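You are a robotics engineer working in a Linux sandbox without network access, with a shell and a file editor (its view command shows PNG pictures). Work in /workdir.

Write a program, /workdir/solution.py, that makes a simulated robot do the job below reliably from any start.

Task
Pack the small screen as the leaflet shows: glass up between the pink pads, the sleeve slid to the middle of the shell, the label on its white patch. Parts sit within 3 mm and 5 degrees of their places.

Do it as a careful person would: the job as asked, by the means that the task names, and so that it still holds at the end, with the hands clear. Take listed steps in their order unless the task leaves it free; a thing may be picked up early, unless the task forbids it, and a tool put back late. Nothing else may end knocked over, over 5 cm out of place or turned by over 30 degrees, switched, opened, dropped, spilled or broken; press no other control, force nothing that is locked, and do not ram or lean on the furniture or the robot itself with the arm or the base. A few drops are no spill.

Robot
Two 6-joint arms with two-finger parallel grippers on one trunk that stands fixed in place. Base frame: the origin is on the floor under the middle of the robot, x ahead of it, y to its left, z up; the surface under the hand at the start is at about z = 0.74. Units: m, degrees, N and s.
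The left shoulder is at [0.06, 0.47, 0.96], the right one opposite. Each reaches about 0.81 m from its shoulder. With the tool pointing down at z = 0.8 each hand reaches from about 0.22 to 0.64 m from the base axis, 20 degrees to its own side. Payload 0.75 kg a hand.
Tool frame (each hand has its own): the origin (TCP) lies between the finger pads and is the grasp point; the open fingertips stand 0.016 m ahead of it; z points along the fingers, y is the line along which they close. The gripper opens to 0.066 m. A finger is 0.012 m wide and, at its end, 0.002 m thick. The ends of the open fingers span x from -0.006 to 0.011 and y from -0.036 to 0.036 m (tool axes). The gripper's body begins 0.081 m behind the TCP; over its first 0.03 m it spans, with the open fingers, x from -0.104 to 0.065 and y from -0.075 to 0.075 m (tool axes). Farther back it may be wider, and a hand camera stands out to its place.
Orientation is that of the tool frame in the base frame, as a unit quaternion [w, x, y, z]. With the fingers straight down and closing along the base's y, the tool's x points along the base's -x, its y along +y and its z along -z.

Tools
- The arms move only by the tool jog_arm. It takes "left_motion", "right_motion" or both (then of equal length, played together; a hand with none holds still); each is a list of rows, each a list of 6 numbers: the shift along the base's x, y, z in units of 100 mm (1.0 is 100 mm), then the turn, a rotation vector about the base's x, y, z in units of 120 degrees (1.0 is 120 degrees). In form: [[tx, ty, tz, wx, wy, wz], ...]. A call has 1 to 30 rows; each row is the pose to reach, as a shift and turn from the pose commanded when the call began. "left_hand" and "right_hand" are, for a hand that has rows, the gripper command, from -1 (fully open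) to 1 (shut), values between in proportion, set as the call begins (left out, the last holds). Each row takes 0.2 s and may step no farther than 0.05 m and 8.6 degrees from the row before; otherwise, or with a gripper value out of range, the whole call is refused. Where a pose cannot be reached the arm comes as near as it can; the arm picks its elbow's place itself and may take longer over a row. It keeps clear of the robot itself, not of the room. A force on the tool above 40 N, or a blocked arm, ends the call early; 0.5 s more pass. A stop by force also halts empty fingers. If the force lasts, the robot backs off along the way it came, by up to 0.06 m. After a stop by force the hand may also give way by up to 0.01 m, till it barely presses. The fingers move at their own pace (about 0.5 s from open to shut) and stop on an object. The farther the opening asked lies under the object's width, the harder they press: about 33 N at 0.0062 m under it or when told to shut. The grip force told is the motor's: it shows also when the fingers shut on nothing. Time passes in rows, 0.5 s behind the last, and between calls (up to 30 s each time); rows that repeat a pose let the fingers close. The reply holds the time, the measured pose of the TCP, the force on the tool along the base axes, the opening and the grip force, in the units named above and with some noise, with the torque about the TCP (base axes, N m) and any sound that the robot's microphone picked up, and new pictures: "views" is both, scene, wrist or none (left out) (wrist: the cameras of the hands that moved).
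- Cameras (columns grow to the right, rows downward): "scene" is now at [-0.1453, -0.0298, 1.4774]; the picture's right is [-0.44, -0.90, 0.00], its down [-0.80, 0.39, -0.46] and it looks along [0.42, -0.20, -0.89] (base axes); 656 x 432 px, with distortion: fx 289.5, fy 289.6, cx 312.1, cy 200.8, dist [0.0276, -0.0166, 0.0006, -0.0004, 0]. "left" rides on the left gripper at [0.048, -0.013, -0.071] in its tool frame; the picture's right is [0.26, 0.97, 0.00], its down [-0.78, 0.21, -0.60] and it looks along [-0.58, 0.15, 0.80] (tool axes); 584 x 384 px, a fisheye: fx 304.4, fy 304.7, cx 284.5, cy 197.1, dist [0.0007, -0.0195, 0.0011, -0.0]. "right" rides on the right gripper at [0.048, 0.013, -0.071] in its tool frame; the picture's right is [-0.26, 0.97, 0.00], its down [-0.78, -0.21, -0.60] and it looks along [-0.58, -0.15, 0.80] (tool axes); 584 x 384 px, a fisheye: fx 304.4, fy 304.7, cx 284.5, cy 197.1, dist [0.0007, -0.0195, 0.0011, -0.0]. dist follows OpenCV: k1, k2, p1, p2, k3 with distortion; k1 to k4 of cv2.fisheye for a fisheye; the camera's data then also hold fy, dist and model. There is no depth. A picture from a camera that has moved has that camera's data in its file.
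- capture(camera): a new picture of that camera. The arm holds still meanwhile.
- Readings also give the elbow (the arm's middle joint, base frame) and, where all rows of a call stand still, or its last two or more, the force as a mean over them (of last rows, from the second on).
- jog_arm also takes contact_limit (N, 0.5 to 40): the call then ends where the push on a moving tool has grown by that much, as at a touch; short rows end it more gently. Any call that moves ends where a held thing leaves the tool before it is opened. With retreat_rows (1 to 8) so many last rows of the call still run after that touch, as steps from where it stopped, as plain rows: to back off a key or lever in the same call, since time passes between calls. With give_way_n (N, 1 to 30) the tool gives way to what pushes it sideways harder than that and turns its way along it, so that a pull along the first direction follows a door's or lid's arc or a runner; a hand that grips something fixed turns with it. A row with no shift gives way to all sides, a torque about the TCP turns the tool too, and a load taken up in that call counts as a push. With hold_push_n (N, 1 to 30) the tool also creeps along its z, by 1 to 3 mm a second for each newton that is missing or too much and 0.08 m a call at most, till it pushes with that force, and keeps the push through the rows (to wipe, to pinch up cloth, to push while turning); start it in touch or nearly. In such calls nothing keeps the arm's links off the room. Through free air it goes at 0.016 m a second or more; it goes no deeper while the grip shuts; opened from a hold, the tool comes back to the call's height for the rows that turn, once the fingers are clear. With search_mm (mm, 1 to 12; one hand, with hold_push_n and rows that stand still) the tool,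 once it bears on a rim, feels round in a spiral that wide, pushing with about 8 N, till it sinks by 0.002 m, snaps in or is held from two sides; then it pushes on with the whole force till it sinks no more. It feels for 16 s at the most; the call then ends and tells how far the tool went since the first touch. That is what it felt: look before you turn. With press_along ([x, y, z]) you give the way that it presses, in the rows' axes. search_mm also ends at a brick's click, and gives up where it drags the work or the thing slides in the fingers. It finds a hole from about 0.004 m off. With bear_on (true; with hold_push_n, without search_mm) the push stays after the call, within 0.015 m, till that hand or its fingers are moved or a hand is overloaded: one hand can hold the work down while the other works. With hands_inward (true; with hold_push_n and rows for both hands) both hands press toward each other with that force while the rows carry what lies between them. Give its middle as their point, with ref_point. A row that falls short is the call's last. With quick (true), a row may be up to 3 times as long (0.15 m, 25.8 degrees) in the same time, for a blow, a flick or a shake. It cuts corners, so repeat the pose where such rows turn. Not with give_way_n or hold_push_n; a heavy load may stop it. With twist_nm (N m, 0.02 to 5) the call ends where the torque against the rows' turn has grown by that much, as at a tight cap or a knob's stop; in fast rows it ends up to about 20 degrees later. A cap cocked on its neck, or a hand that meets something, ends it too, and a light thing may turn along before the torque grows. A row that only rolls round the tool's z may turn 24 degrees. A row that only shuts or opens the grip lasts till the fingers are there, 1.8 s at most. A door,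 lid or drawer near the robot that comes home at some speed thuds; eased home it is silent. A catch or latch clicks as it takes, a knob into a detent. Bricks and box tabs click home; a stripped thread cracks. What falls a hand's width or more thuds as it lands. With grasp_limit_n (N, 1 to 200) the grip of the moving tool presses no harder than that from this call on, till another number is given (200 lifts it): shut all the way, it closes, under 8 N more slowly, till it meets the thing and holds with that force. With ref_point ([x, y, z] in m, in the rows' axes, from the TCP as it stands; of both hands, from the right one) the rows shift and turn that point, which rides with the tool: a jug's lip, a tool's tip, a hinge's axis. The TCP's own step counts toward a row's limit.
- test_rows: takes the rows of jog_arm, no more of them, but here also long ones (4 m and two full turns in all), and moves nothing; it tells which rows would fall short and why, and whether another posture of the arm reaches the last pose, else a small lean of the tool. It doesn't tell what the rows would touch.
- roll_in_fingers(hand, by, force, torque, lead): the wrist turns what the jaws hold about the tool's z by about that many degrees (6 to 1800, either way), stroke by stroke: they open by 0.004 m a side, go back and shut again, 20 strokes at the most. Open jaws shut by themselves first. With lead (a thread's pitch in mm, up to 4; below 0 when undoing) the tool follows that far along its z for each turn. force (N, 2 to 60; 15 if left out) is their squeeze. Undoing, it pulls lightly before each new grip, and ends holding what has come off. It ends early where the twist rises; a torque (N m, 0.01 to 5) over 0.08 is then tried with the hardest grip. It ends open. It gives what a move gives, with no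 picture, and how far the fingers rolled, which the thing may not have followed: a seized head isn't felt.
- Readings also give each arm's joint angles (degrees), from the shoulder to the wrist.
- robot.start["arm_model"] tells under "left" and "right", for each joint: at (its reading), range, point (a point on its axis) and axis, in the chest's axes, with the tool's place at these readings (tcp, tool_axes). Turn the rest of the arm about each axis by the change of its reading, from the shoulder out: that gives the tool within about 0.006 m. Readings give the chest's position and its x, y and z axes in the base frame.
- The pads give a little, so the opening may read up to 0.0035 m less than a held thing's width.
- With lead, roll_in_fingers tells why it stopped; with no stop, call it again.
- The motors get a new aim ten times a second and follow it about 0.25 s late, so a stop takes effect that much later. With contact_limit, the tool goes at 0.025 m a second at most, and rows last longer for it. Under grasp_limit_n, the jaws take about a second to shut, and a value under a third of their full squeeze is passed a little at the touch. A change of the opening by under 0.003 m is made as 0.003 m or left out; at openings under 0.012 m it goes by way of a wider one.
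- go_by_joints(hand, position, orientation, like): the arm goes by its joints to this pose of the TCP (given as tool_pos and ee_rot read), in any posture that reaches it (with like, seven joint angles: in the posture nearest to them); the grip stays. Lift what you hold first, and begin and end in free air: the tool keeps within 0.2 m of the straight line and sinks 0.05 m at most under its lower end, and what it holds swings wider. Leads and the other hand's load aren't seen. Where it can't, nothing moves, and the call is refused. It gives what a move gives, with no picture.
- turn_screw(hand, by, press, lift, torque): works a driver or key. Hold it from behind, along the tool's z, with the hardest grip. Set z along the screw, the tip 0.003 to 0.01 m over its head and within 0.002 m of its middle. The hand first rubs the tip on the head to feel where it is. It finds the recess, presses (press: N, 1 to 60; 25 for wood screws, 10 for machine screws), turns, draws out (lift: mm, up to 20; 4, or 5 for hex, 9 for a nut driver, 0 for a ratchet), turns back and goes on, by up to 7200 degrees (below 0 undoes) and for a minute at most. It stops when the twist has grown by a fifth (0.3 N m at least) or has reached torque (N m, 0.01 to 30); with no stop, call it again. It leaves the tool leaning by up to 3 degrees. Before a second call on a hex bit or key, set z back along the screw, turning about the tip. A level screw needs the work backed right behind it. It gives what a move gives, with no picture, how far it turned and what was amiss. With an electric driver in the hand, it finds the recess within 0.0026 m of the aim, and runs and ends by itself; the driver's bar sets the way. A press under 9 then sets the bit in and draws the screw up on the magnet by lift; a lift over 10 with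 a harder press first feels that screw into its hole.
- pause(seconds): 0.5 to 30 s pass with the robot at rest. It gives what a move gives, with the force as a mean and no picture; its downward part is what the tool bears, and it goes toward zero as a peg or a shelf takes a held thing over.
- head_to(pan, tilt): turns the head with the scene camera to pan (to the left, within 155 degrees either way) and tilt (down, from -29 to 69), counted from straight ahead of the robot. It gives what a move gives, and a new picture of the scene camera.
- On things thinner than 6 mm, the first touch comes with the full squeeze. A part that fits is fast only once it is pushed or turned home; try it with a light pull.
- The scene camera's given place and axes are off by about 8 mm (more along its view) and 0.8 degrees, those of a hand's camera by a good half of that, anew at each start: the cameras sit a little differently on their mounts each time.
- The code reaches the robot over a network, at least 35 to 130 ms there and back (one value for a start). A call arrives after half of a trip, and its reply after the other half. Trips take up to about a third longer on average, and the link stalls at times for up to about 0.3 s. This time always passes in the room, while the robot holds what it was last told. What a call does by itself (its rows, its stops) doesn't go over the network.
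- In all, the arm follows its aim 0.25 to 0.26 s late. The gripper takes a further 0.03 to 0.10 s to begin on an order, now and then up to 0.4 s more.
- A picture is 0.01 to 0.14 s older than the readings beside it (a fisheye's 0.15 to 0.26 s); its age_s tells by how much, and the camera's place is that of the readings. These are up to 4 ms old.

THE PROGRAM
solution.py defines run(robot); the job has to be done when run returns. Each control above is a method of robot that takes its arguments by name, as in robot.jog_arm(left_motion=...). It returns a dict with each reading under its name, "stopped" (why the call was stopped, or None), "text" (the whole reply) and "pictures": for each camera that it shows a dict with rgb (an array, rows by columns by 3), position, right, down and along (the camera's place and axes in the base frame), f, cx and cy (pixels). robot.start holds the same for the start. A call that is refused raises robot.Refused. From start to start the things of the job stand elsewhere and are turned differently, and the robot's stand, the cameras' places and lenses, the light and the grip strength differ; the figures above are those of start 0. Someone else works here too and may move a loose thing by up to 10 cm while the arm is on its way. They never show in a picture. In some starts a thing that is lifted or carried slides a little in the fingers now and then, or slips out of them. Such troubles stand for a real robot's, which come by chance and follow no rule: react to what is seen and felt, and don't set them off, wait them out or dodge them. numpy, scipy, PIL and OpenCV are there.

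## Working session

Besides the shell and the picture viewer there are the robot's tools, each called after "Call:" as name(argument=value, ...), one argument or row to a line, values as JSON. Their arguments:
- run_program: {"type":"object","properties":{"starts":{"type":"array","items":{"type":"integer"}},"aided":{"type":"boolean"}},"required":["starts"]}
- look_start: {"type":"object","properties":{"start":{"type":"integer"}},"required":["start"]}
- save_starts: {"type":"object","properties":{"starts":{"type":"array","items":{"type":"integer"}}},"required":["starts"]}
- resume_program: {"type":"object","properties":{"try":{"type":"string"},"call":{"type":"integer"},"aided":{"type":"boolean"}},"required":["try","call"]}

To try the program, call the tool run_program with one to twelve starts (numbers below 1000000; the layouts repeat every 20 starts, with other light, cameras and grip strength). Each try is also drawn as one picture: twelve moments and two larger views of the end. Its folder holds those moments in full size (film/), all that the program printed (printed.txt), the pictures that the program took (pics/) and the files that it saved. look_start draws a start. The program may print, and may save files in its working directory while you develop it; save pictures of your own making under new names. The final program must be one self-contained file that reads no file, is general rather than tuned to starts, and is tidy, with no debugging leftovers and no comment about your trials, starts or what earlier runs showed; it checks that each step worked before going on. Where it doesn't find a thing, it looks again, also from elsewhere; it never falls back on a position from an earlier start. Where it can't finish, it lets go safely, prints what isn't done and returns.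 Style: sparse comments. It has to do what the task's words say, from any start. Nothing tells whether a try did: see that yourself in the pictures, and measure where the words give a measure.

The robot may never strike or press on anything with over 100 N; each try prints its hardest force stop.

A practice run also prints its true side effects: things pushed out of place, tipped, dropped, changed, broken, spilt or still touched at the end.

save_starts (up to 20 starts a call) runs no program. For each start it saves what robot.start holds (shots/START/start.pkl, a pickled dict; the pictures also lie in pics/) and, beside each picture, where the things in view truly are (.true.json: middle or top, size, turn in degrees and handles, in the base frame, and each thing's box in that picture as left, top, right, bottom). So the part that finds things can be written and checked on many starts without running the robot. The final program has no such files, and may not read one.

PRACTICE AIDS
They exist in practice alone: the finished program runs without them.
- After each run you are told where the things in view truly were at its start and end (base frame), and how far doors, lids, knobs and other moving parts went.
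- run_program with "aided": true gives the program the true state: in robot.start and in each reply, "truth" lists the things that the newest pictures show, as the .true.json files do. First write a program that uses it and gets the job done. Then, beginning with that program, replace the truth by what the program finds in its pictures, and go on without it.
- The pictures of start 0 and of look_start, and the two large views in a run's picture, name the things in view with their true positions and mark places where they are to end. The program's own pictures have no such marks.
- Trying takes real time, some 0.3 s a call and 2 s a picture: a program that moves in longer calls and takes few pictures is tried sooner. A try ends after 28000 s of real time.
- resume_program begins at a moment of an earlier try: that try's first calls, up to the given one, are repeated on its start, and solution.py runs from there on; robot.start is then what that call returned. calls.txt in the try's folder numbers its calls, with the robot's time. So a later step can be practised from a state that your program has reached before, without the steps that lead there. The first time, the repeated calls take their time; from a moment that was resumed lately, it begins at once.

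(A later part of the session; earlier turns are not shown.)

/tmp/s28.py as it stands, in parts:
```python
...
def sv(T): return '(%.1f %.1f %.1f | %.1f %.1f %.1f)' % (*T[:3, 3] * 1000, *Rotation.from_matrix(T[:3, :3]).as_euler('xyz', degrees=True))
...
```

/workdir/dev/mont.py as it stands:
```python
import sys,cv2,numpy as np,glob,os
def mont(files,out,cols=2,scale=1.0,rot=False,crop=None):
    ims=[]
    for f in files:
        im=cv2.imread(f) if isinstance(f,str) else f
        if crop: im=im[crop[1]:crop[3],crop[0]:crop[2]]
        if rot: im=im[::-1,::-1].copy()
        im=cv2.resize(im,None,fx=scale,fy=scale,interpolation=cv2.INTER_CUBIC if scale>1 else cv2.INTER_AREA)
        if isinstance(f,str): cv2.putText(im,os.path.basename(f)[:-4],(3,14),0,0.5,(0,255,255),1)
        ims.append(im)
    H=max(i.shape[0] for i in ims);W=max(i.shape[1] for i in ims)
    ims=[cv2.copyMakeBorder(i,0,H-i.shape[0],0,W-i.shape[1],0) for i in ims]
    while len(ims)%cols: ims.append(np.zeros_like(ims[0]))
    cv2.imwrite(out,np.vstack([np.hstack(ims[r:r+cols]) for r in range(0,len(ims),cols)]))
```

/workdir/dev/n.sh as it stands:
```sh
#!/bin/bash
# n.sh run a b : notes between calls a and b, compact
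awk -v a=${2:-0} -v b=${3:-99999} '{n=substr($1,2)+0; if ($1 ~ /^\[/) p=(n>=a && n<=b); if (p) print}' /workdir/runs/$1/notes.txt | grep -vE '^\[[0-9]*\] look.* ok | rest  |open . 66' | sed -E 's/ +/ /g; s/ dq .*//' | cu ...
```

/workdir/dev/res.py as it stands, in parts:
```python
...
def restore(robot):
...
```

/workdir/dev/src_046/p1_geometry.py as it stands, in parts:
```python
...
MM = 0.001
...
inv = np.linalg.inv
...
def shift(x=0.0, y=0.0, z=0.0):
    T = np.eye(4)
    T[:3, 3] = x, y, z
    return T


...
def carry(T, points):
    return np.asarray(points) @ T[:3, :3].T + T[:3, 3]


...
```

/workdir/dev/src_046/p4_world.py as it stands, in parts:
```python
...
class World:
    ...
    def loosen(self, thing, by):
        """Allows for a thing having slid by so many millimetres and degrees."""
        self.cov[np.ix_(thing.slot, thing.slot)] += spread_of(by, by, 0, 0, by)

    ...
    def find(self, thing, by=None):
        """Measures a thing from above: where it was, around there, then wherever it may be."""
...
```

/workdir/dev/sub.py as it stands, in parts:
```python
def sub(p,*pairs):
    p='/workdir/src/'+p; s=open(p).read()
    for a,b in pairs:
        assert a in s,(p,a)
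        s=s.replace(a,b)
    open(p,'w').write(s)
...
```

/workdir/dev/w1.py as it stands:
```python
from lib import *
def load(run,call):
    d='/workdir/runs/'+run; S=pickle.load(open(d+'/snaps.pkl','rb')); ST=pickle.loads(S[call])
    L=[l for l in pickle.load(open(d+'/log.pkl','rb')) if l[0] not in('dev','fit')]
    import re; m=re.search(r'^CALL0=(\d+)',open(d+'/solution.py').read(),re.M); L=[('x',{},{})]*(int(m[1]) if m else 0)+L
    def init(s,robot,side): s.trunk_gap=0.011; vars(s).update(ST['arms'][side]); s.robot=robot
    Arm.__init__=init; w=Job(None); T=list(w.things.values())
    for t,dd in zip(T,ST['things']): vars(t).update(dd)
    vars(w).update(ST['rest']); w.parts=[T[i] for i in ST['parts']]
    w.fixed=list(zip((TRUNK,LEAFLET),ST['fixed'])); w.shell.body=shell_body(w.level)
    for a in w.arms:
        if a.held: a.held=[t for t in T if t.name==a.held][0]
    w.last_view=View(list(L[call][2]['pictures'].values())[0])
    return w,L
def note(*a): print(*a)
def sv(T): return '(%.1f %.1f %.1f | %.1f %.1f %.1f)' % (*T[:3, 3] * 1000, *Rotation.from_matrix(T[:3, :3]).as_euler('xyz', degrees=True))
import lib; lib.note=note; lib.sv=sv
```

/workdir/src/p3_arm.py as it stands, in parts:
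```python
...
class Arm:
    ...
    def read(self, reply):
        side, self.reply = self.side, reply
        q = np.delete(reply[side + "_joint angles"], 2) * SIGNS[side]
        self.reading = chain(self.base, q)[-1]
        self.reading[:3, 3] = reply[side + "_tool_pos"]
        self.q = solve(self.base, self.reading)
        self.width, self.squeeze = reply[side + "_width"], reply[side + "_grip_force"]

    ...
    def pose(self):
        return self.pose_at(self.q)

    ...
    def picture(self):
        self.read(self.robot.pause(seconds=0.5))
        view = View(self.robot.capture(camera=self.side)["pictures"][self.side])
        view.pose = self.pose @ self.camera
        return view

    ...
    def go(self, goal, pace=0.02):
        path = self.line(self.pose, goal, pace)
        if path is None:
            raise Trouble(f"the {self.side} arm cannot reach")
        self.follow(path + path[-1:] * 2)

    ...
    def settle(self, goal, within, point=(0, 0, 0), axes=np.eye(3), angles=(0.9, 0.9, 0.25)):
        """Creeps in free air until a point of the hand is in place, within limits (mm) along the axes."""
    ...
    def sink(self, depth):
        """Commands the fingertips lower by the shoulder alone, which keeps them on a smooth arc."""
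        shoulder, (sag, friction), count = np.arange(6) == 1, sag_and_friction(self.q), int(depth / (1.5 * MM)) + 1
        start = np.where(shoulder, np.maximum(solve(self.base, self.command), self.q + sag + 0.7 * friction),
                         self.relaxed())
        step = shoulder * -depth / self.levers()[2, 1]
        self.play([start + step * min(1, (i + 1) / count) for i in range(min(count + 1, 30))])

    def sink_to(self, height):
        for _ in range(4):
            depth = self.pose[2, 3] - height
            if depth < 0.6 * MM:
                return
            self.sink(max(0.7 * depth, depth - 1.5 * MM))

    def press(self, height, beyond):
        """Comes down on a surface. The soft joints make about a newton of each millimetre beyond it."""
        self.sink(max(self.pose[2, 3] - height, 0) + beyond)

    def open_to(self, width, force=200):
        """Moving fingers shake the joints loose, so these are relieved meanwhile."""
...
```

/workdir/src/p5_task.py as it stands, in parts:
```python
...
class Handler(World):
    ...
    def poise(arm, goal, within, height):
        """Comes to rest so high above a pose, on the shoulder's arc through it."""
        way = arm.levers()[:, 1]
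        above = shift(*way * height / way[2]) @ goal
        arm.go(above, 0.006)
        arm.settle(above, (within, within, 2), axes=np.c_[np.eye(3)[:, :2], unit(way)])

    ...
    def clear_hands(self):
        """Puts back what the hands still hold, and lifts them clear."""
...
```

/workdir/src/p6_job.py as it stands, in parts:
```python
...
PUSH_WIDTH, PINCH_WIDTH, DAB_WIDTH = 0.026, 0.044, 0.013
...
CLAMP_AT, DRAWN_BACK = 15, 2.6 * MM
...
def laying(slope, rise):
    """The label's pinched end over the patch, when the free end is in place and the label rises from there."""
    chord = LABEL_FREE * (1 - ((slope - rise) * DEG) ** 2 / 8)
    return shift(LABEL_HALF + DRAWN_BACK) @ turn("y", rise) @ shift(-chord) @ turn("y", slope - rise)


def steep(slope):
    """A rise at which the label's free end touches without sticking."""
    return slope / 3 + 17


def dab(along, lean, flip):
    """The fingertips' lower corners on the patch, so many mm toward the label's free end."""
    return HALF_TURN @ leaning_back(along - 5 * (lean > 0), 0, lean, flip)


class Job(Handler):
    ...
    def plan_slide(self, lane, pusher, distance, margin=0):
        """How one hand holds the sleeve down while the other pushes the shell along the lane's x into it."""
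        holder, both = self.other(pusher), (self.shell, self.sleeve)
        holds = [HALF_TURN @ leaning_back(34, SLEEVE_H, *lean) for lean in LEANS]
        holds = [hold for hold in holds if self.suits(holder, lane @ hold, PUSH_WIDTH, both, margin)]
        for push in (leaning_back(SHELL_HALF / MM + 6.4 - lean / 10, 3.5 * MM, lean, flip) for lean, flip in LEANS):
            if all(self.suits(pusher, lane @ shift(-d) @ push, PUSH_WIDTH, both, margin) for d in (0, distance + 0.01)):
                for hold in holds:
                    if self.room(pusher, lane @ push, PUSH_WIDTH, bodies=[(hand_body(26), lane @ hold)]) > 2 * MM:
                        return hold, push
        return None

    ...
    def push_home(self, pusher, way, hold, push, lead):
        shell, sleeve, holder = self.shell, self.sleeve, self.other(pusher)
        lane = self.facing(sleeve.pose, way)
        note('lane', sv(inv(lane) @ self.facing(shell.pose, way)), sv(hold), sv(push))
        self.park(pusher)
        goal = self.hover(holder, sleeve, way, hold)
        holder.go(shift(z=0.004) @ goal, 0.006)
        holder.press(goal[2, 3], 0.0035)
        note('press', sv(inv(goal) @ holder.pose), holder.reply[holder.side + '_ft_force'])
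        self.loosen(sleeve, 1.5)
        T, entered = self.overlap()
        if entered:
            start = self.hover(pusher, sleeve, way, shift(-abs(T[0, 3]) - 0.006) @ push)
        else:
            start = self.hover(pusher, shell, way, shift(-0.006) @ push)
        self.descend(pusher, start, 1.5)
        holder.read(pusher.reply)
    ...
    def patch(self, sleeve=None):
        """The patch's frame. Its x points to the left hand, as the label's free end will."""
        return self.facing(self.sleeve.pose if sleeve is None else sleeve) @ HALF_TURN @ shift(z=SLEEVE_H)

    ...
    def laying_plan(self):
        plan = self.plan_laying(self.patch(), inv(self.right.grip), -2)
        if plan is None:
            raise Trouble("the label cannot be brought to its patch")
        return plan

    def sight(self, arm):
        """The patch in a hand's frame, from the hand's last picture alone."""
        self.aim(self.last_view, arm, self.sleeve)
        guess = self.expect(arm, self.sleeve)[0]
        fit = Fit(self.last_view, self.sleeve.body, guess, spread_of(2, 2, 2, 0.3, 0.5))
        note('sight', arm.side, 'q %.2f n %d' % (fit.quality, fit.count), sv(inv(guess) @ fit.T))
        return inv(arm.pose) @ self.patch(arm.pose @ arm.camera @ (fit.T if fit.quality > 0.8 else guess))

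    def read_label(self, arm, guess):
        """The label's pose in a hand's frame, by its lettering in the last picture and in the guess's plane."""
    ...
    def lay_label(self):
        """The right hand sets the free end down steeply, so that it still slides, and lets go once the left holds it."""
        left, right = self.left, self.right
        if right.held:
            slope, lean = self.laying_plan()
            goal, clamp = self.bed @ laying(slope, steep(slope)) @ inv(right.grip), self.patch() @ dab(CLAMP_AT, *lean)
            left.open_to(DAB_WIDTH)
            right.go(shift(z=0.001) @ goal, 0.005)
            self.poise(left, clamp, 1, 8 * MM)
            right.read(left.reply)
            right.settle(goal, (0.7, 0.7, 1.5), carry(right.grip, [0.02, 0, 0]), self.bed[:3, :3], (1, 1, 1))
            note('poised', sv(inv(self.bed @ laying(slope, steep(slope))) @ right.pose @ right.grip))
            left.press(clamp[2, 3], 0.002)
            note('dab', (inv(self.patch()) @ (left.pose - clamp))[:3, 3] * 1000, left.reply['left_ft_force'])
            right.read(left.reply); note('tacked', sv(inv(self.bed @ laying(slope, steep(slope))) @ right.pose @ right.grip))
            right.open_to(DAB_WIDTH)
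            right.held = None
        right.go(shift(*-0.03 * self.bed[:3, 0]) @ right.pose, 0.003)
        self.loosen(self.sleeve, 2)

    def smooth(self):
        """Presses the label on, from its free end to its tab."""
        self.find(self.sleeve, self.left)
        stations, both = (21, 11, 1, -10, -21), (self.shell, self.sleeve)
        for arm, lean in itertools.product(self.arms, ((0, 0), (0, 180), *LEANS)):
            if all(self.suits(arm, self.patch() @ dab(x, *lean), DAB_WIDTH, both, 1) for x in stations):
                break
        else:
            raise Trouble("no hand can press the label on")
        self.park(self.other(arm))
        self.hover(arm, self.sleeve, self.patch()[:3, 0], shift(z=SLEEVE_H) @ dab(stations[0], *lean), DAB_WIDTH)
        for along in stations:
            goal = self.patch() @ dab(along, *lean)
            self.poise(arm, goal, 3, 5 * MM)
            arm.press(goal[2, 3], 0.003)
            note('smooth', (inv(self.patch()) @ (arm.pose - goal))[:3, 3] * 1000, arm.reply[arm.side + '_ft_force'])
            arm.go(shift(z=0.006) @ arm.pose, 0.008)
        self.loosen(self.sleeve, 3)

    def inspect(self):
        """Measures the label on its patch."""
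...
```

```bash
cd /workdir/dev; for s in 50 55; do echo == $s; n=$(grep -m1 '\] poised' ../runs/056_start$s/notes.txt | sed 's/\].*//; s/\[//'); grep -E "\] (lay|pinch) " ../runs/056_start$s/notes.txt; ./n.sh 056_start$s $((n-2)) $((n+40)) | cut -c1-130 | head -24; done
```

```text
== 50
[393] pinch (35, 0, 90)
[421] lay 40 (35, 0)
[448] settle r 4 off (-0.2 0.6 0.1 | 0.1 0.0 0.9)
[448] poised (0.1 -0.2 0.6 | 0.9 0.1 0.0)
[449] dab [-1.08 1.75 2.54] [-1.2, 2.8, 2.2]
[449] tacked (0.1 0.6 0.3 | 1.0 0.1 0.0)
[450] open r 13.0 -> 13.0 f 0.0 moved [-1.03 -1.2 -0.68]
[459] look left ['sleeve'] MISSING q 0.00 n 144 (301.8 -112.7 844.1 | -166.4 6.6 -179.3)
[462] look left ['sleeve'] MISSING q 0.00 n 148 (273.5 -116.6 914.1 | -165.1 1.4 -160.3)
[465] look left ['sleeve'] MISSING q 0.00 n 133 (290.9 -50.3 898.6 | -176.0 14.6 130.7)
[470] look right ['sleeve'] MISSING q 0.58 n 156 (313.6 -137.0 850.3 | -179.7 0.1 -179.9)
[473] look right ['sleeve'] MISSING q 0.33 n 163 (311.1 -184.0 920.6 | 180.0 0.1 -130.1)
[477] look right ['sleeve'] MISSING q 0.24 n 155 (312.5 -86.7 920.7 | 179.9 -0.1 130.2)
[484] look right ['sleeve'] MISSING q 0.24 n 155 (190.3 -499.9 941.3 | 180.0 -0.0 -180.0)
[487] look right ['sleeve'] MISSING q 0.24 n 155 (190.6 -299.2 939.6 | 180.0 0.0 179.8)
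== 55
[389] pinch (40, 20, 90)
[421] lay 40 (35, 0)
[451] settle l 7 off (0.7 -0.3 0.7 | 0.2 0.3 0.2)
[453] settle r 2 off (0.2 0.2 -0.4 | -0.2 0.3 0.3)
[453] poised (-0.3 0.3 0.2 | 0.2 -0.3 0.3)
[454] dab [-2.68 0.11 6.4 ] [-2.4, 3.5, 1.0]
[454] tacked (-0.3 -0.0 0.2 | 0.1 -0.3 0.2)
[455] open r 13.0 -> 12.9 f 0.1 moved [ 0.1 -0.01 -0.13]
[465] look left ['sleeve'] MISSING q 0.00 n 163 (286.6 -128.2 825.8 | -152.4 11.9 -177.5)
[468] look left ['sleeve'] MISSING q 0.00 n 158 (280.1 -96.6 901.1 | -173.0 13.7 140.8)
[471] look left ['sleeve'] MISSING q 0.00 n 160 (288.3 -87.9 898.1 | -175.7 14.5 130.6)
[476] look right ['sleeve'] MISSING q 0.00 n 176 (307.9 -176.9 850.8 | 180.0 0.0 -180.0)
[479] look right ['sleeve'] MISSING q 0.00 n 182 (306.3 -226.9 921.0 | -179.9 -0.2 -129.8)
[483] look right ['sleeve'] MISSING q 0.00 n 160 (305.9 -129.0 921.5 | 179.9 -0.0 130.2)
[490] r sleeve q 0.80 n 181 d 215 chi 1.3 inn (-4.5 6.8 -0.6 | -0.3 -0.1 -4.2) (310.6 -481.9 740.0 | -0.0 -0.0 109.8)
[493] r sleeve q 0.87 n 182 d 169 chi 5.3 inn (-0.6 -0.1 0.6 | -1.0 0.7 0.1) (310.4 -482.1 740.0 | -0.0 0.0 109.8)
```

View /workdir/runs/056_start55/film.png

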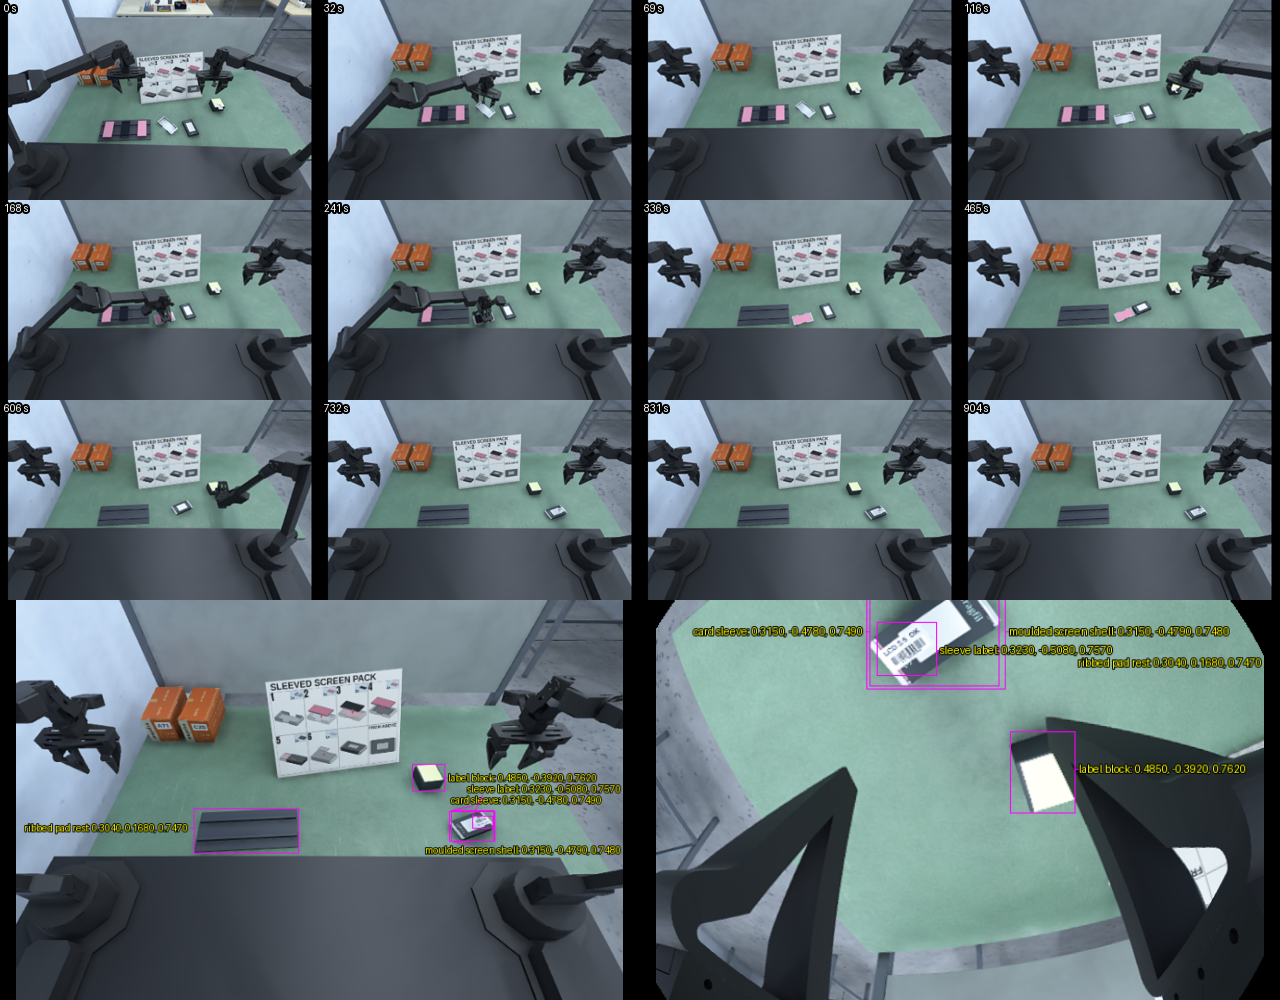

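```bash
cd /workdir/dev; python lg2.py 056_start55 443 459 left 2>&1 | cut -c1-160; python lg2.py 056_start50 447 454 left 2>&1 | cut -c1-160; for s in 47 48 53 54; do grep -hE "\] (dab|tacked|smooth) " ../runs/056_start$s/notes.txt | head -4 | tr '\n' ';'; echo; done
```

```text
q [-65.64  52.05  59.77   0.84  35.38   5.00] fr [  0.28   0.80   0.51   0.11   0.26   0.22]
443 dq [  0.00   0.00   0.00   0.00   0.00   0.00] dcmd [  0.00   0.00   0.00] lead [  0.03  -0.06   0.57   0.35  -0.51  -0.30]
444 dq [  0.28  10.22 -13.21   0.13   2.39   0.46] dcmd [  0.32  11.57 -14.79] lead [  0.08   1.37  -0.99   0.27   0.54  -0.17]
445 dq [ -0.01   0.57  -0.74   0.10   0.27   0.10] dcmd [ -0.36   0.39  -0.19] lead [ -0.27   1.19  -0.45   0.15  -0.02  -0.27]
446 dq [  0.01   0.22  -0.41  -0.01   0.09   0.11] dcmd [  0.00  -0.00   0.00] lead [ -0.29   0.97  -0.03   0.16  -0.11  -0.57]
447 dq [ -0.01   0.11  -0.25   0.00   0.23  -0.01] dcmd [  0.00   0.00  -0.00] lead [ -0.28   0.86   0.22   0.15  -0.34  -0.83]
448 dq [ -0.02   0.02  -0.03   0.12  -0.39  -0.73] dcmd [ -0.00  -0.00   0.00] lead [ -0.26   0.84   0.25   0.03   0.14  -0.36]
449 dq [ -0.03   0.01  -0.03   0.33   0.32   0.06] dcmd [ -0.00  -0.00   0.00] lead [ -0.23   0.83   0.28  -0.29  -0.18   0.31]
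450 dq [ -0.02   0.02   0.27  -0.69   0.02   0.77] dcmd [ -0.11  -1.63   0.67] lead [ -0.32  -0.82   0.68   0.44  -0.20  -0.52]
451 dq [ -0.01  -0.06   0.18  -0.09   0.27  -0.02] dcmd [ -0.00  -0.00   0.00] lead [ -0.31  -0.77   0.49   0.34  -0.47  -0.74]
452 dq [ -0.00  -0.01  -0.05   0.00   0.07  -0.00] dcmd [  0.00   0.00   0.00] lead [ -0.31  -0.75   0.54   0.34  -0.54  -0.73]
453 dq [  0.02  -0.02  -0.05  -0.02   0.06   0.03] dcmd [  0.00   0.00   0.00] lead [ -0.33  -0.74   0.59   0.35  -0.60  -0.76]
454 dq [  0.01   0.13   0.20  -0.01  -0.73   0.01] dcmd [  0.31   2.08  -0.49] lead [ -0.02   1.22  -0.10   0.27   0.35  -0.29]
455 dq [  0.00   0.09  -0.13  -0.01   0.15   0.01] dcmd [  0.00   0.00   0.00] lead [ -0.03   1.14   0.03   0.28   0.20  -0.29]
456 dq [ -0.03   0.06   0.03   0.12   0.02  -0.04] dcmd [  0.00   0.00   0.00] lead [ -0.00   1.08   0.00   0.15   0.18  -0.25]
457 dq [ -0.01  -3.22  -0.18  -0.20   3.10   0.09] dcmd [ -0.00  -4.93  -0.35] lead [  0.01  -0.63  -0.15   0.35  -0.06  -0.35]
458 dq [  0.01  -0.18   0.87   0.30  -0.99   0.01] dcmd [ -0.01   0.63   0.15] lead [ -0.01   0.17  -0.87  -0.05   0.94  -0.26]
459 dq [  0.00  -0.04   0.06  -0.00  -0.02   0.01] dcmd [  0.00   0.00   0.00] lead [ -0.01   0.21  -0.93  -0.04   0.96  -0.26]
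q [-63.61  53.93  64.26  -2.69  25.31  -0.01] fr [  0.28   0.79   0.50   0.11   0.26   0.22]
447 dq [  0.00   0.00   0.00   0.00   0.00   0.00] dcmd [  0.00   0.00   0.00] lead [ -0.19  -0.55   0.68  -0.47  -0.02   0.08]
448 dq [ -0.01  -0.02   0.02   0.01   0.00  -0.02] dcmd [  0.00   0.00   0.00] lead [ -0.18  -0.53   0.66  -0.49  -0.02   0.10]
449 dq [  0.03   0.67  -0.19  -0.73  -0.07   0.55] dcmd [  0.33   2.08  -0.82] lead [  0.12   0.88   0.02   0.24   0.05  -0.45]
450 dq [  0.01   0.01  -0.00   0.09  -0.01   0.02] dcmd [  0.00   0.00   0.00] lead [  0.11   0.87   0.02   0.16   0.06  -0.47]
451 dq [ -0.00   0.09  -0.05   0.00  -0.04  -0.00] dcmd [  0.00   0.00   0.00] lead [  0.12   0.78   0.07   0.15   0.10  -0.46]
452 dq [ -0.02  -3.22   0.16   0.03   3.07  -0.35] dcmd [  0.00  -4.76   0.49] lead [  0.14  -0.76   0.43   0.12   0.37  -0.12]
453 dq [  0.02  -0.02  -0.03  -0.02   0.45   0.03] dcmd [ -0.14   0.76  -0.43] lead [ -0.02   0.02   0.02   0.14  -0.20  -0.14]
454 dq [ -0.00  -0.01  -0.04   0.01   0.05  -0.02] dcmd [  0.00   0.00   0.00] lead [ -0.01   0.03   0.06   0.13  -0.25  -0.13]
[502] dab [-1.03 -0.54  2.45] [-2.1, 4.2, 4.8];[502] tacked (0.4 0.8 0.1 | -0.3 0.1 0.2);[521] smooth [-0.84 -0.02  0.51] [-1.8, 3.4, 5.0];[526] smooth [-1.69 -0.16  0.64] [-1.2, 4.3, 4.4];
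[414] dab [-1.04 -1.53  2.9 ] [-1.5, 1.9, 3.9];[414] tacked (-0.5 0.5 -0.3 | -0.2 0.0 -0.1);[434] smooth [1.18 0.08 0.31] [-3.6, 4.4, 3.0];[444] smooth [-0.14 -0.06  0.68] [-2.9, 4.1, 3.2];
[416] dab [-1.66 -0.82  2.18] [-2.8, 4.8, 3.5];[416] tacked (0.5 -0.1 -0.6 | -0.1 0.2 0.1);[447] smooth [-0.79 -0.91  1.48] [-2.5, 4.2, 2.7];[454] smooth [-2.2  -0.15  1.31] [-3.0, 6.4, 5.7];
[569] dab [-1.13 -0.71  2.55] [-3.3, 3.1, 2.6];[569] tacked (0.2 0.2 -0.1 | -0.7 -0.0 -0.7);[590] smooth [-0.21 -0.69 -0.19] [-3.0, -2.5, 5.0];[594] smooth [-1.14 -1.59 -0.09] [-2.6, -1.8, 2.8];
```

```bash
cd /workdir/dev; grep -E "\] (look|read|sight)" ../runs/056_start55/notes.txt | awk '{n=substr($1,2)+0; if(n>425&&n<445) print}' | cut -c1-70; grep -E "\] (look|read|sight)" ../runs/056_start50/notes.txt | awk '{n=substr($1,2)+0; if(n>425&&n<450) print}' | cut -c1-70; python lg2.py 056_start55 454 463 right 2>&1 | cut -c1-160;  python lg2.py 056_start50 449 457 right 2>&1 | cut -c1-160; python lg2.py 056_start53 416 421 right 2>&1 | cut -c1-160; python show.py 056_start55 441 465 476 479 483 486 s=0.8 c=3 raw
```

```text
[427] look right [] ok (347.6 -180.2 795.6 | 128.6 12.6 -171.1) dq [-1
[433] look left [] ok (265.3 -147.9 825.4 | -176.6 30.2 115.3) dq [-0.
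[439] look right [] ok (349.0 -180.4 791.6 | 128.5 12.3 -171.5) dq [-1
[439] sight right q 1.00 n 102 (0.0 -0.0 -0.1 | -0.0 -0.1 -0.0)
[441] look left ['sleeve'] ok (331.3 -145.0 805.0 | 180.0 35.0 114.2) 
[441] sight left q 0.99 n 113 (-0.0 0.0 0.0 | 0.1 0.1 0.0)
[441] read 0.93 (0.0 -0.3 -0.0 | 0.0 0.0 1.0)
[426] look right [] ok (350.7 -137.3 793.2 | 130.1 -0.1 -154.7) dq [-0
[431] look left [] ok (273.9 -119.1 835.2 | -178.5 15.0 115.9) dq [-0.
[435] look right [] ok (352.7 -137.1 790.9 | 130.0 -0.4 -154.7) dq [-0
[435] sight right q 1.00 n 84 (-0.1 0.1 -0.2 | 0.1 -0.1 -0.1)
[437] look left ['sleeve'] ok (336.9 -106.4 805.0 | 180.0 35.2 115.0) 
[437] sight left q 1.00 n 115 (-0.1 0.0 0.2 | 0.2 0.0 -0.0)
[437] read 0.94 (0.5 -0.5 0.0 | -0.0 0.0 0.0)
q [ 23.76  30.63 128.48  94.77  45.91 -78.21] fr [  0.28   0.53   0.31   0.14   0.27   0.22]
454 dq [  0.00   0.00   0.00   0.00   0.00   0.00] dcmd [  0.00   0.00   0.00] lead [ -0.06   0.48  -0.39   0.39  -0.09  -0.24]
455 dq [  0.04  -0.03   0.00   0.01  -0.12   0.03] dcmd [  0.06  -0.48   0.39] lead [ -0.04   0.03   0.00   0.24   0.02  -0.27]
456 dq [ -5.46   0.24  -0.57  -6.09   2.03   1.05] dcmd [ -5.74   0.65  -0.79] lead [ -0.31   0.42  -0.23   0.33   0.13  -0.15]
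457 dq [  0.00  -0.02   0.02   0.09  -0.04   0.01] dcmd [  0.00   0.00   0.00] lead [ -0.32   0.45  -0.25   0.24   0.16  -0.16]
458 dq [ -0.01   0.01   0.00   0.10   0.00  -0.16] dcmd [  0.00   0.00   0.00] lead [ -0.30   0.44  -0.25   0.14   0.16  -0.01]
459 dq [  0.39  -0.48  -0.07  -0.25   0.90   0.56] dcmd [  0.31  -0.42   0.23] lead [ -0.38   0.49   0.05   0.31  -0.74  -0.56]
460 dq [ -0.07  -1.05   0.15  -1.18  -0.48   1.27] dcmd [  0.00  -2.32   0.44] lead [ -0.30  -0.78   0.35   0.11  -0.27   0.40]
461 dq [-16.84 -42.88  -8.90 -89.34  25.05  76.45] dcmd [-16.29 -42.45  -9.97] lead [  0.24  -0.53  -0.26  -0.14  -0.06   0.52]
462 dq [  0.27  -0.31   0.00  -0.70   0.01   0.98] dcmd [  0.08  -0.23   0.00] lead [  0.05  -0.45  -0.26  -0.03   0.00   0.24]
463 dq [  0.11  -0.01  -0.08  -0.10  -0.00   0.11] dcmd [  0.00   0.00   0.00] lead [ -0.06  -0.43  -0.18   0.07   0.01   0.13]
q [ 26.78  38.50 105.38  62.38  57.22 -50.48] fr [  0.28   0.60   0.35   0.16   0.26   0.22]
449 dq [  0.00   0.00   0.00   0.00   0.00   0.00] dcmd [  0.00   0.00   0.00] lead [  0.22  -0.53   0.21  -0.18   0.08  -0.16]
450 dq [  0.01   0.00  -0.05  -0.62   0.12   0.05] dcmd [ -0.22   0.53  -0.21] lead [ -0.01  -0.00   0.05   0.44  -0.04  -0.21]
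451 dq [ -4.02  -0.03  -0.06  -2.76   2.46  -1.22] dcmd [ -4.38   0.00  -0.40] lead [ -0.37   0.01  -0.31  -0.06  -0.04  -0.26]
452 dq [ -0.02  -0.00  -0.03   0.02  -0.02  -0.07] dcmd [  0.00   0.00   0.00] lead [ -0.34   0.02  -0.28  -0.08  -0.02  -0.19]
453 dq [  0.02  -0.02  -0.03   0.05  -0.04   0.09] dcmd [  0.00   0.00   0.00] lead [ -0.36   0.03  -0.25  -0.13   0.02  -0.27]
454 dq [  0.44  -0.50  -0.12   0.35   0.84   0.20] dcmd [  0.37  -0.01   0.31] lead [ -0.44   0.53   0.19  -0.49  -0.82  -0.47]
455 dq [ -0.02  -0.91   0.17  -0.53   0.33   1.13] dcmd [  0.00  -2.11   0.27] lead [ -0.41  -0.67   0.29  -0.03   0.33  -0.05]
456 dq [-22.80 -51.04  14.10 -60.49  13.33  44.19] dcmd [-22.53 -50.54  13.29] lead [ -0.14  -0.57  -0.17  -0.25  -0.07   0.61]
457 dq [ -0.02  -0.15  -0.03  -0.00  -0.12   0.08] dcmd [  0.00   0.00   0.00] lead [ -0.12  -0.42  -0.13  -0.25   0.05   0.52]
q [ 24.89  41.38  98.78  62.08  63.72 135.13] fr [  0.28   0.62   0.36   0.16   0.26   0.22]
416 dq [  0.00   0.00   0.00   0.00   0.00   0.00] dcmd [  0.00   0.00   0.00] lead [ -0.29   0.49  -0.32   0.29  -0.03   0.00]
417 dq [ -0.05  -0.05   0.10   0.45  -0.15  -0.03] dcmd [  0.29  -0.49   0.32] lead [  0.05   0.06  -0.10  -0.20   0.12   0.03]
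418 dq [ -3.82   0.14  -0.33  -2.71   2.41  -0.92] dcmd [ -4.19   0.79  -0.84] lead [ -0.32   0.69  -0.62   0.08   0.15  -0.38]
419 dq [ -0.02   0.00  -0.04   0.01  -0.02  -0.06] dcmd [  0.00   0.00   0.00] lead [ -0.30   0.69  -0.58   0.07   0.17  -0.31]
420 dq [  0.00  -0.03   0.01  -0.01   0.01  -0.08] dcmd [  0.00   0.00   0.00] lead [ -0.30   0.72  -0.59   0.08   0.15  -0.23]
421 dq [ -0.11  -0.36  -0.02   0.36   0.44  -0.09] dcmd [  0.32  -0.69   0.62] lead [  0.13   0.39   0.07  -0.29  -0.28  -0.02]
[441, 465, 476, 479, 483, 487]
```

View /workdir/v/a.png

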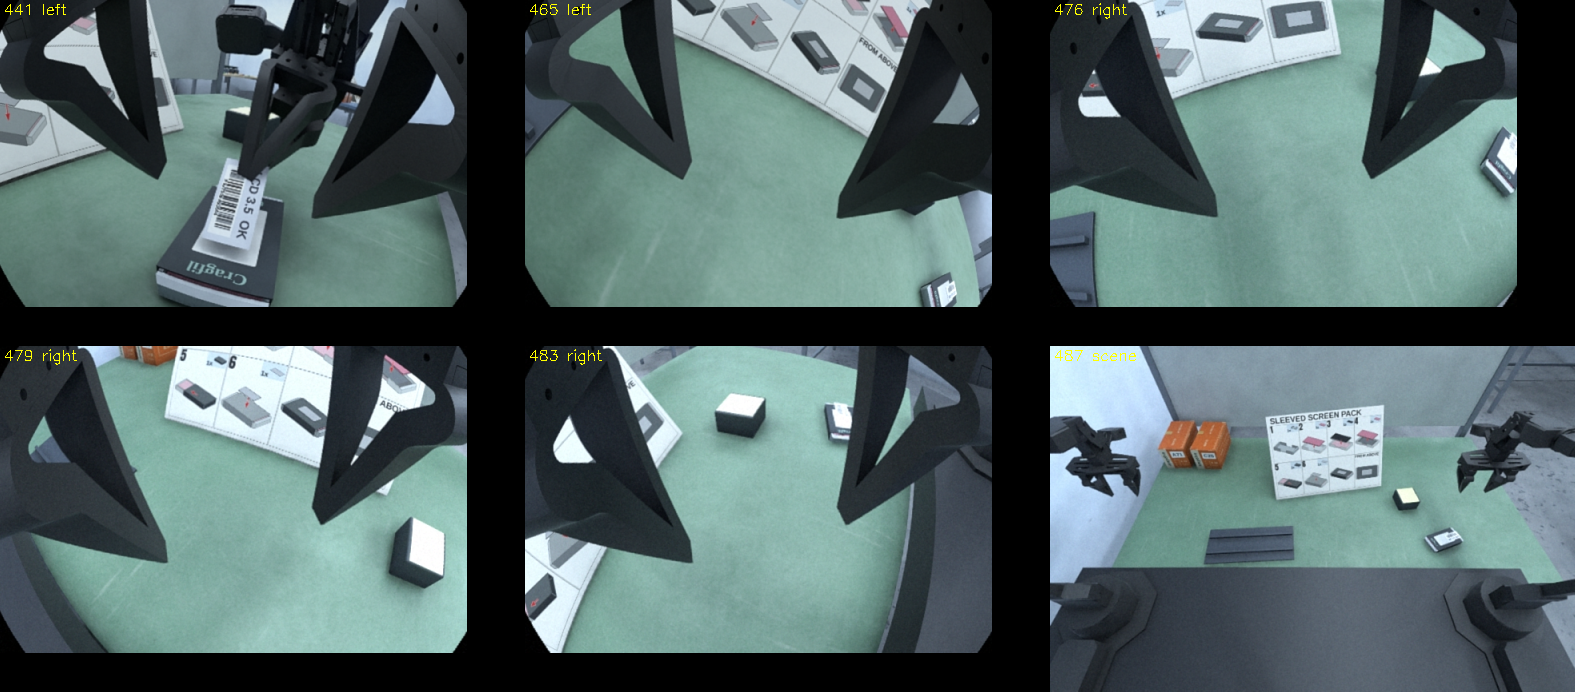

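```bash
cd /workdir/dev; for r in ../runs/043_* ../runs/056_*; do echo -n "$(basename $r): "; grep -hE "\] (press|offset) " $r/notes.txt | sed -E 's/\[[0-9]+\] //; s/ \|[^)]*\)/)/' | tr '\n' ';' | cut -c1-230; echo; done
```

```text
043_start40: offset (-115.6 -1.5 0.1);press (-0.3 1.2 -1.1) [-1.3, -1.4, 5.3];offset (1.0 0.4 1.0);offset (0.5 0.4 1.0);

043_start41: offset (-117.0 -0.8 -0.0);press (-1.4 -0.5 -1.7) [-3.5, -1.6, 7.3];offset (1.0 0.4 0.9);offset (0.8 0.5 1.0);

043_start42: offset (-115.3 -0.3 0.0);press (-0.1 0.6 -1.0) [-3.1, -1.6, 6.0];offset (0.7 0.5 1.0);offset (1.0 0.2 1.0);

043_start43: offset (-118.1 0.3 0.0);press (-0.7 1.3 -1.6) [-2.5, -3.0, 7.9];offset (1.1 0.9 1.0);offset (-0.5 0.0 1.0);

043_start45: offset (-117.7 -1.2 0.0);press (-0.4 -0.4 -0.9) [-2.3, -0.5, 3.9];offset (1.1 -0.2 0.9);offset (7.5 0.4 0.7);press (1.0 0.2 -0.2) [-1.7, 2.8, 3.7];offset (-1.7 0.3 1.0);

043_start51: offset (117.9 -0.5 0.0);press (0.5 -2.1 -0.2) [-2.6, 5.6, 3.4];offset (-1.4 0.0 1.0);offset (-2.4 0.3 1.0);

056_start47: offset (-117.7 1.4 -0.1);press (-0.2 -0.3 -0.9) [-1.5, -2.8, 8.0];offset (2.9 0.3 1.1);press (-1.0 -0.1 -1.4) [-0.3, -0.1, 2.8];offset (-1.6 0.2 1.1);offset (-1.6 0.2 1.1);

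056_start48: offset (-117.2 -1.0 0.0);press (-0.3 -1.3 -0.1) [-1.6, -0.7, 4.6];offset (2.0 0.7 0.9);press (1.0 -1.8 0.8) [-1.2, 0.0, 3.9];offset (-1.6 0.5 1.0);offset (-1.7 0.4 1.1);

056_start49: 
056_start50: offset (-115.4 -1.4 -0.0);press (-0.1 -0.3 -0.4) [-1.5, -0.6, 6.6];offset (2.0 0.4 1.0);press (-0.7 1.5 0.3) [-2.3, 4.9, 3.0];offset (-1.7 0.2 1.0);

056_start52: 
056_start53: offset (-117.0 -0.3 0.1);press (0.0 -0.6 -1.2) [-2.1, -2.6, 7.5];offset (1.7 0.2 0.9);press (-0.8 1.0 0.0) [-3.4, 6.0, 1.8];offset (-1.5 0.1 1.0);offset (0.1 0.0 1.0);

056_start54: offset (-115.5 -1.1 0.1);press (-1.2 -0.8 -1.3) [-0.4, -0.9, 4.5];offset (1.7 0.4 0.9);press (2.0 -0.3 1.0) [-1.1, 1.2, 3.9];offset (-1.4 -0.2 1.0);offset (-1.5 0.0 1.0);

056_start55: offset (-116.9 1.2 0.0);press (-0.3 -1.7 -0.4) [-0.6, -1.8, 8.5];offset (0.8 0.8 1.0);
```

```bash
cd /workdir; cat > dev/e1.py <<'EOF'
exec(open('/workdir/dev/sub.py').read())
f='p3_arm.py'
sub(f,('''        self.sink(max(self.pose[2, 3] - height, 0) + beyond)
''','''        self.sink_to(height + 3.5 * MM)
        self.sink(max(self.pose[2, 3] - height, 0) + beyond)
'''))
f='p6_job.py'
sub(f,('SHELL_HALF / MM + 6.4 - lean / 10','SHELL_HALF / MM + 7.6 - lean / 10'),
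('''        holder.go(shift(z=0.004) @ goal, 0.006)
        holder.press(goal[2, 3], 0.0035)
''','''        self.poise(holder, goal, 3, 8 * MM)
        holder.press(goal[2, 3], 3 * MM)
'''),
('''            self.poise(arm, goal, 3, 5 * MM)
            arm.press(goal[2, 3], 0.003)
''','''            self.poise(arm, goal, 3, 8 * MM)
            arm.press(goal[2, 3], 3 * MM)
'''),
('left.press(clamp[2, 3], 0.002)','left.press(clamp[2, 3], 4 * MM)'),
)
EOF
python dev/e1.py; cd dev; cat > y8.py <<'EOF'
def run(robot):
    w=restore(robot); left,right=w.left,w.right; self=w
    w.picture(right); from_right=w.sight(right); w.picture(left)
    across = w.sight(left) @ inv(from_right)
    seen = w.read_label(left, across @ right.grip)
    right.grip, w.bed = inv(across) @ seen, right.pose @ from_right
    slope,lean=w.laying_plan()
    def pic(tag):
        left.picture(); right.read(left.reply); note('PIC',tag, sv(inv(self.bed @ laying(slope, steep(slope))) @ right.pose @ right.grip), left.reply['left_ft_force'],left.reply['right_ft_force'])
    goal, clamp = self.bed @ laying(slope, steep(slope)) @ inv(right.grip), self.patch() @ dab(CLAMP_AT, *lean)
    left.open_to(DAB_WIDTH)
    right.go(shift(z=0.001) @ goal, 0.005)
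    self.poise(left, clamp, 1, 8 * MM)
    right.read(left.reply)
    right.settle(goal, (0.7, 0.7, 1.5), carry(right.grip, [0.02, 0, 0]), self.bed[:3, :3], (1, 1, 1))
    pic('poised')
    left.press(clamp[2, 3], 4*MM)
    note('dab', (inv(self.patch()) @ (left.pose - clamp))[:3, 3] * 1000, left.reply['left_ft_force'])
    pic('pressed')
    right.open_to(DAB_WIDTH); pic('open')
    for i in range(4): right.go(shift(*-0.006 * w.bed[:3, 0]) @ right.pose, 0.003); pic('back%d'%i)
    right.go(shift(*-0.01 * w.bed[:3, 0]) @ shift(z=0.03) @ right.pose, 0.003); pic('rup')
    right.held=None
    w.clear_hands()
    w.loosen(w.sleeve,2); w.find(w.sleeve,left)
    try: w.inspect()
    except Trouble as e: print(e)
EOF
python res.py 056_start50 437 y8.py
```

```text
1871 solution.py
```

Call:
resume_program(
  try="056_start50",
  call=437,
)

```text
start 50: the program ran to its end; ended at 770 s after 51 calls; force stops 0; side effects: none; picture: runs/057_start50/film.png
truly, at the start (base frame, m): moulded screen shell middle [0.477, -0.067, 0.747], turned -166.0 degrees; foam pad middle [0.339, 0.114, 0.756], turned 3.0 degrees; small phone screen middle [0.334, 0.209, 0.756], turned 3.0 degrees; foam pad middle [0.329, 0.304, 0.756], turned 3.0 degrees; card sleeve middle [0.346, -0.222, 0.749], turned 70.0 degrees; sleeve label middle [0.412, -0.363, 0.785], turned -25.0 degrees; ribbed pad rest middle [0.334, 0.209, 0.747], turned -87.0 degrees; label block middle [0.436, -0.375, 0.762], turned -115.0 degrees; sleeve leaflet middle [0.715, 0.007, 0.873], turned -77.0 degrees
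truly, at the end (base frame, m): moulded screen shell middle [0.353, -0.137, 0.748], turned 115.0 degrees; foam pad middle [0.352, -0.136, 0.752], turned -64.0 degrees; card sleeve middle [0.353, -0.138, 0.749], turned -65.0 degrees; sleeve label middle [0.352, -0.14, 0.757], turned 112.0 degrees; label block middle [0.436, -0.375, 0.762], turned -115.0 degrees; ribbed pad rest middle [0.334, 0.209, 0.747], turned -87.0 degrees; sleeve leaflet middle [0.715, 0.007, 0.873], turned -77.0 degrees
label (-1.0 1.3 0.0 | 0.0 0.0 -2.0)
```

```bash
cd /workdir/dev; ./n.sh 057_start50 430 700 | cut -c1-150 | grep -E "PIC|dab|read|settle|sink"; python l7.py 057_start50 437 056_start50
```

```text
[441] read 0.94 (0.5 -0.5 -0.0 | -0.0 0.0 -0.0)
[450] settle l 6 off (-1.0 0.5 -0.0 | -0.1 -0.0 0.0)
[452] settle r 2 off (-0.3 -0.0 -0.2 | -0.0 -0.2 0.1)
[454] PIC poised (-0.1 -0.1 0.0 | 0.1 -0.0 -0.2) [2.8, -4.2, -2.1] [1.9, 1.0, -1.1]
[457] sink l 3 off -0.7 moved (4.7 -0.1 3.9 | 0.1 0.7 0.0)
[458] dab [-1.81 0.17 2.25] [-2.6, 5.2, 3.4]
[460] PIC pressed (0.2 0.6 0.1 | 0.2 0.1 -0.2) [-3.0, 5.5, 2.8] [2.0, 0.5, -2.6]
[463] PIC open (0.3 2.0 -0.5 | 0.0 0.3 0.1) [-1.7, 3.6, 2.6] [-1.2, -0.6, -1.4]
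[466] PIC back0 (-3.3 2.9 -3.4 | -0.0 0.3 0.5) [-2.5, 3.7, 3.8] [-1.0, 0.9, 0.4]
[469] PIC back1 (-7.7 4.5 -6.5 | -0.3 0.3 0.9) [-1.1, 3.5, 3.7] [-1.9, -0.8, 0.5]
[472] PIC back2 (-11.0 5.0 -10.3 | -0.2 0.5 1.1) [-2.4, 2.8, 2.7] [1.0, 0.3, -0.9]
[475] PIC back3 (-15.4 6.6 -13.8 | -0.4 0.4 1.4) [-1.5, 2.9, 3.8] [0.3, -0.1, -0.4]
[478] PIC rup (-39.9 8.4 2.1 | -0.1 0.4 1.9) [-2.0, 2.9, 3.3] [2.4, 0.5, -3.1]
[488] read 0.94 (-1.0 1.7 0.0 | 0.0 0.0 -2.0)
```

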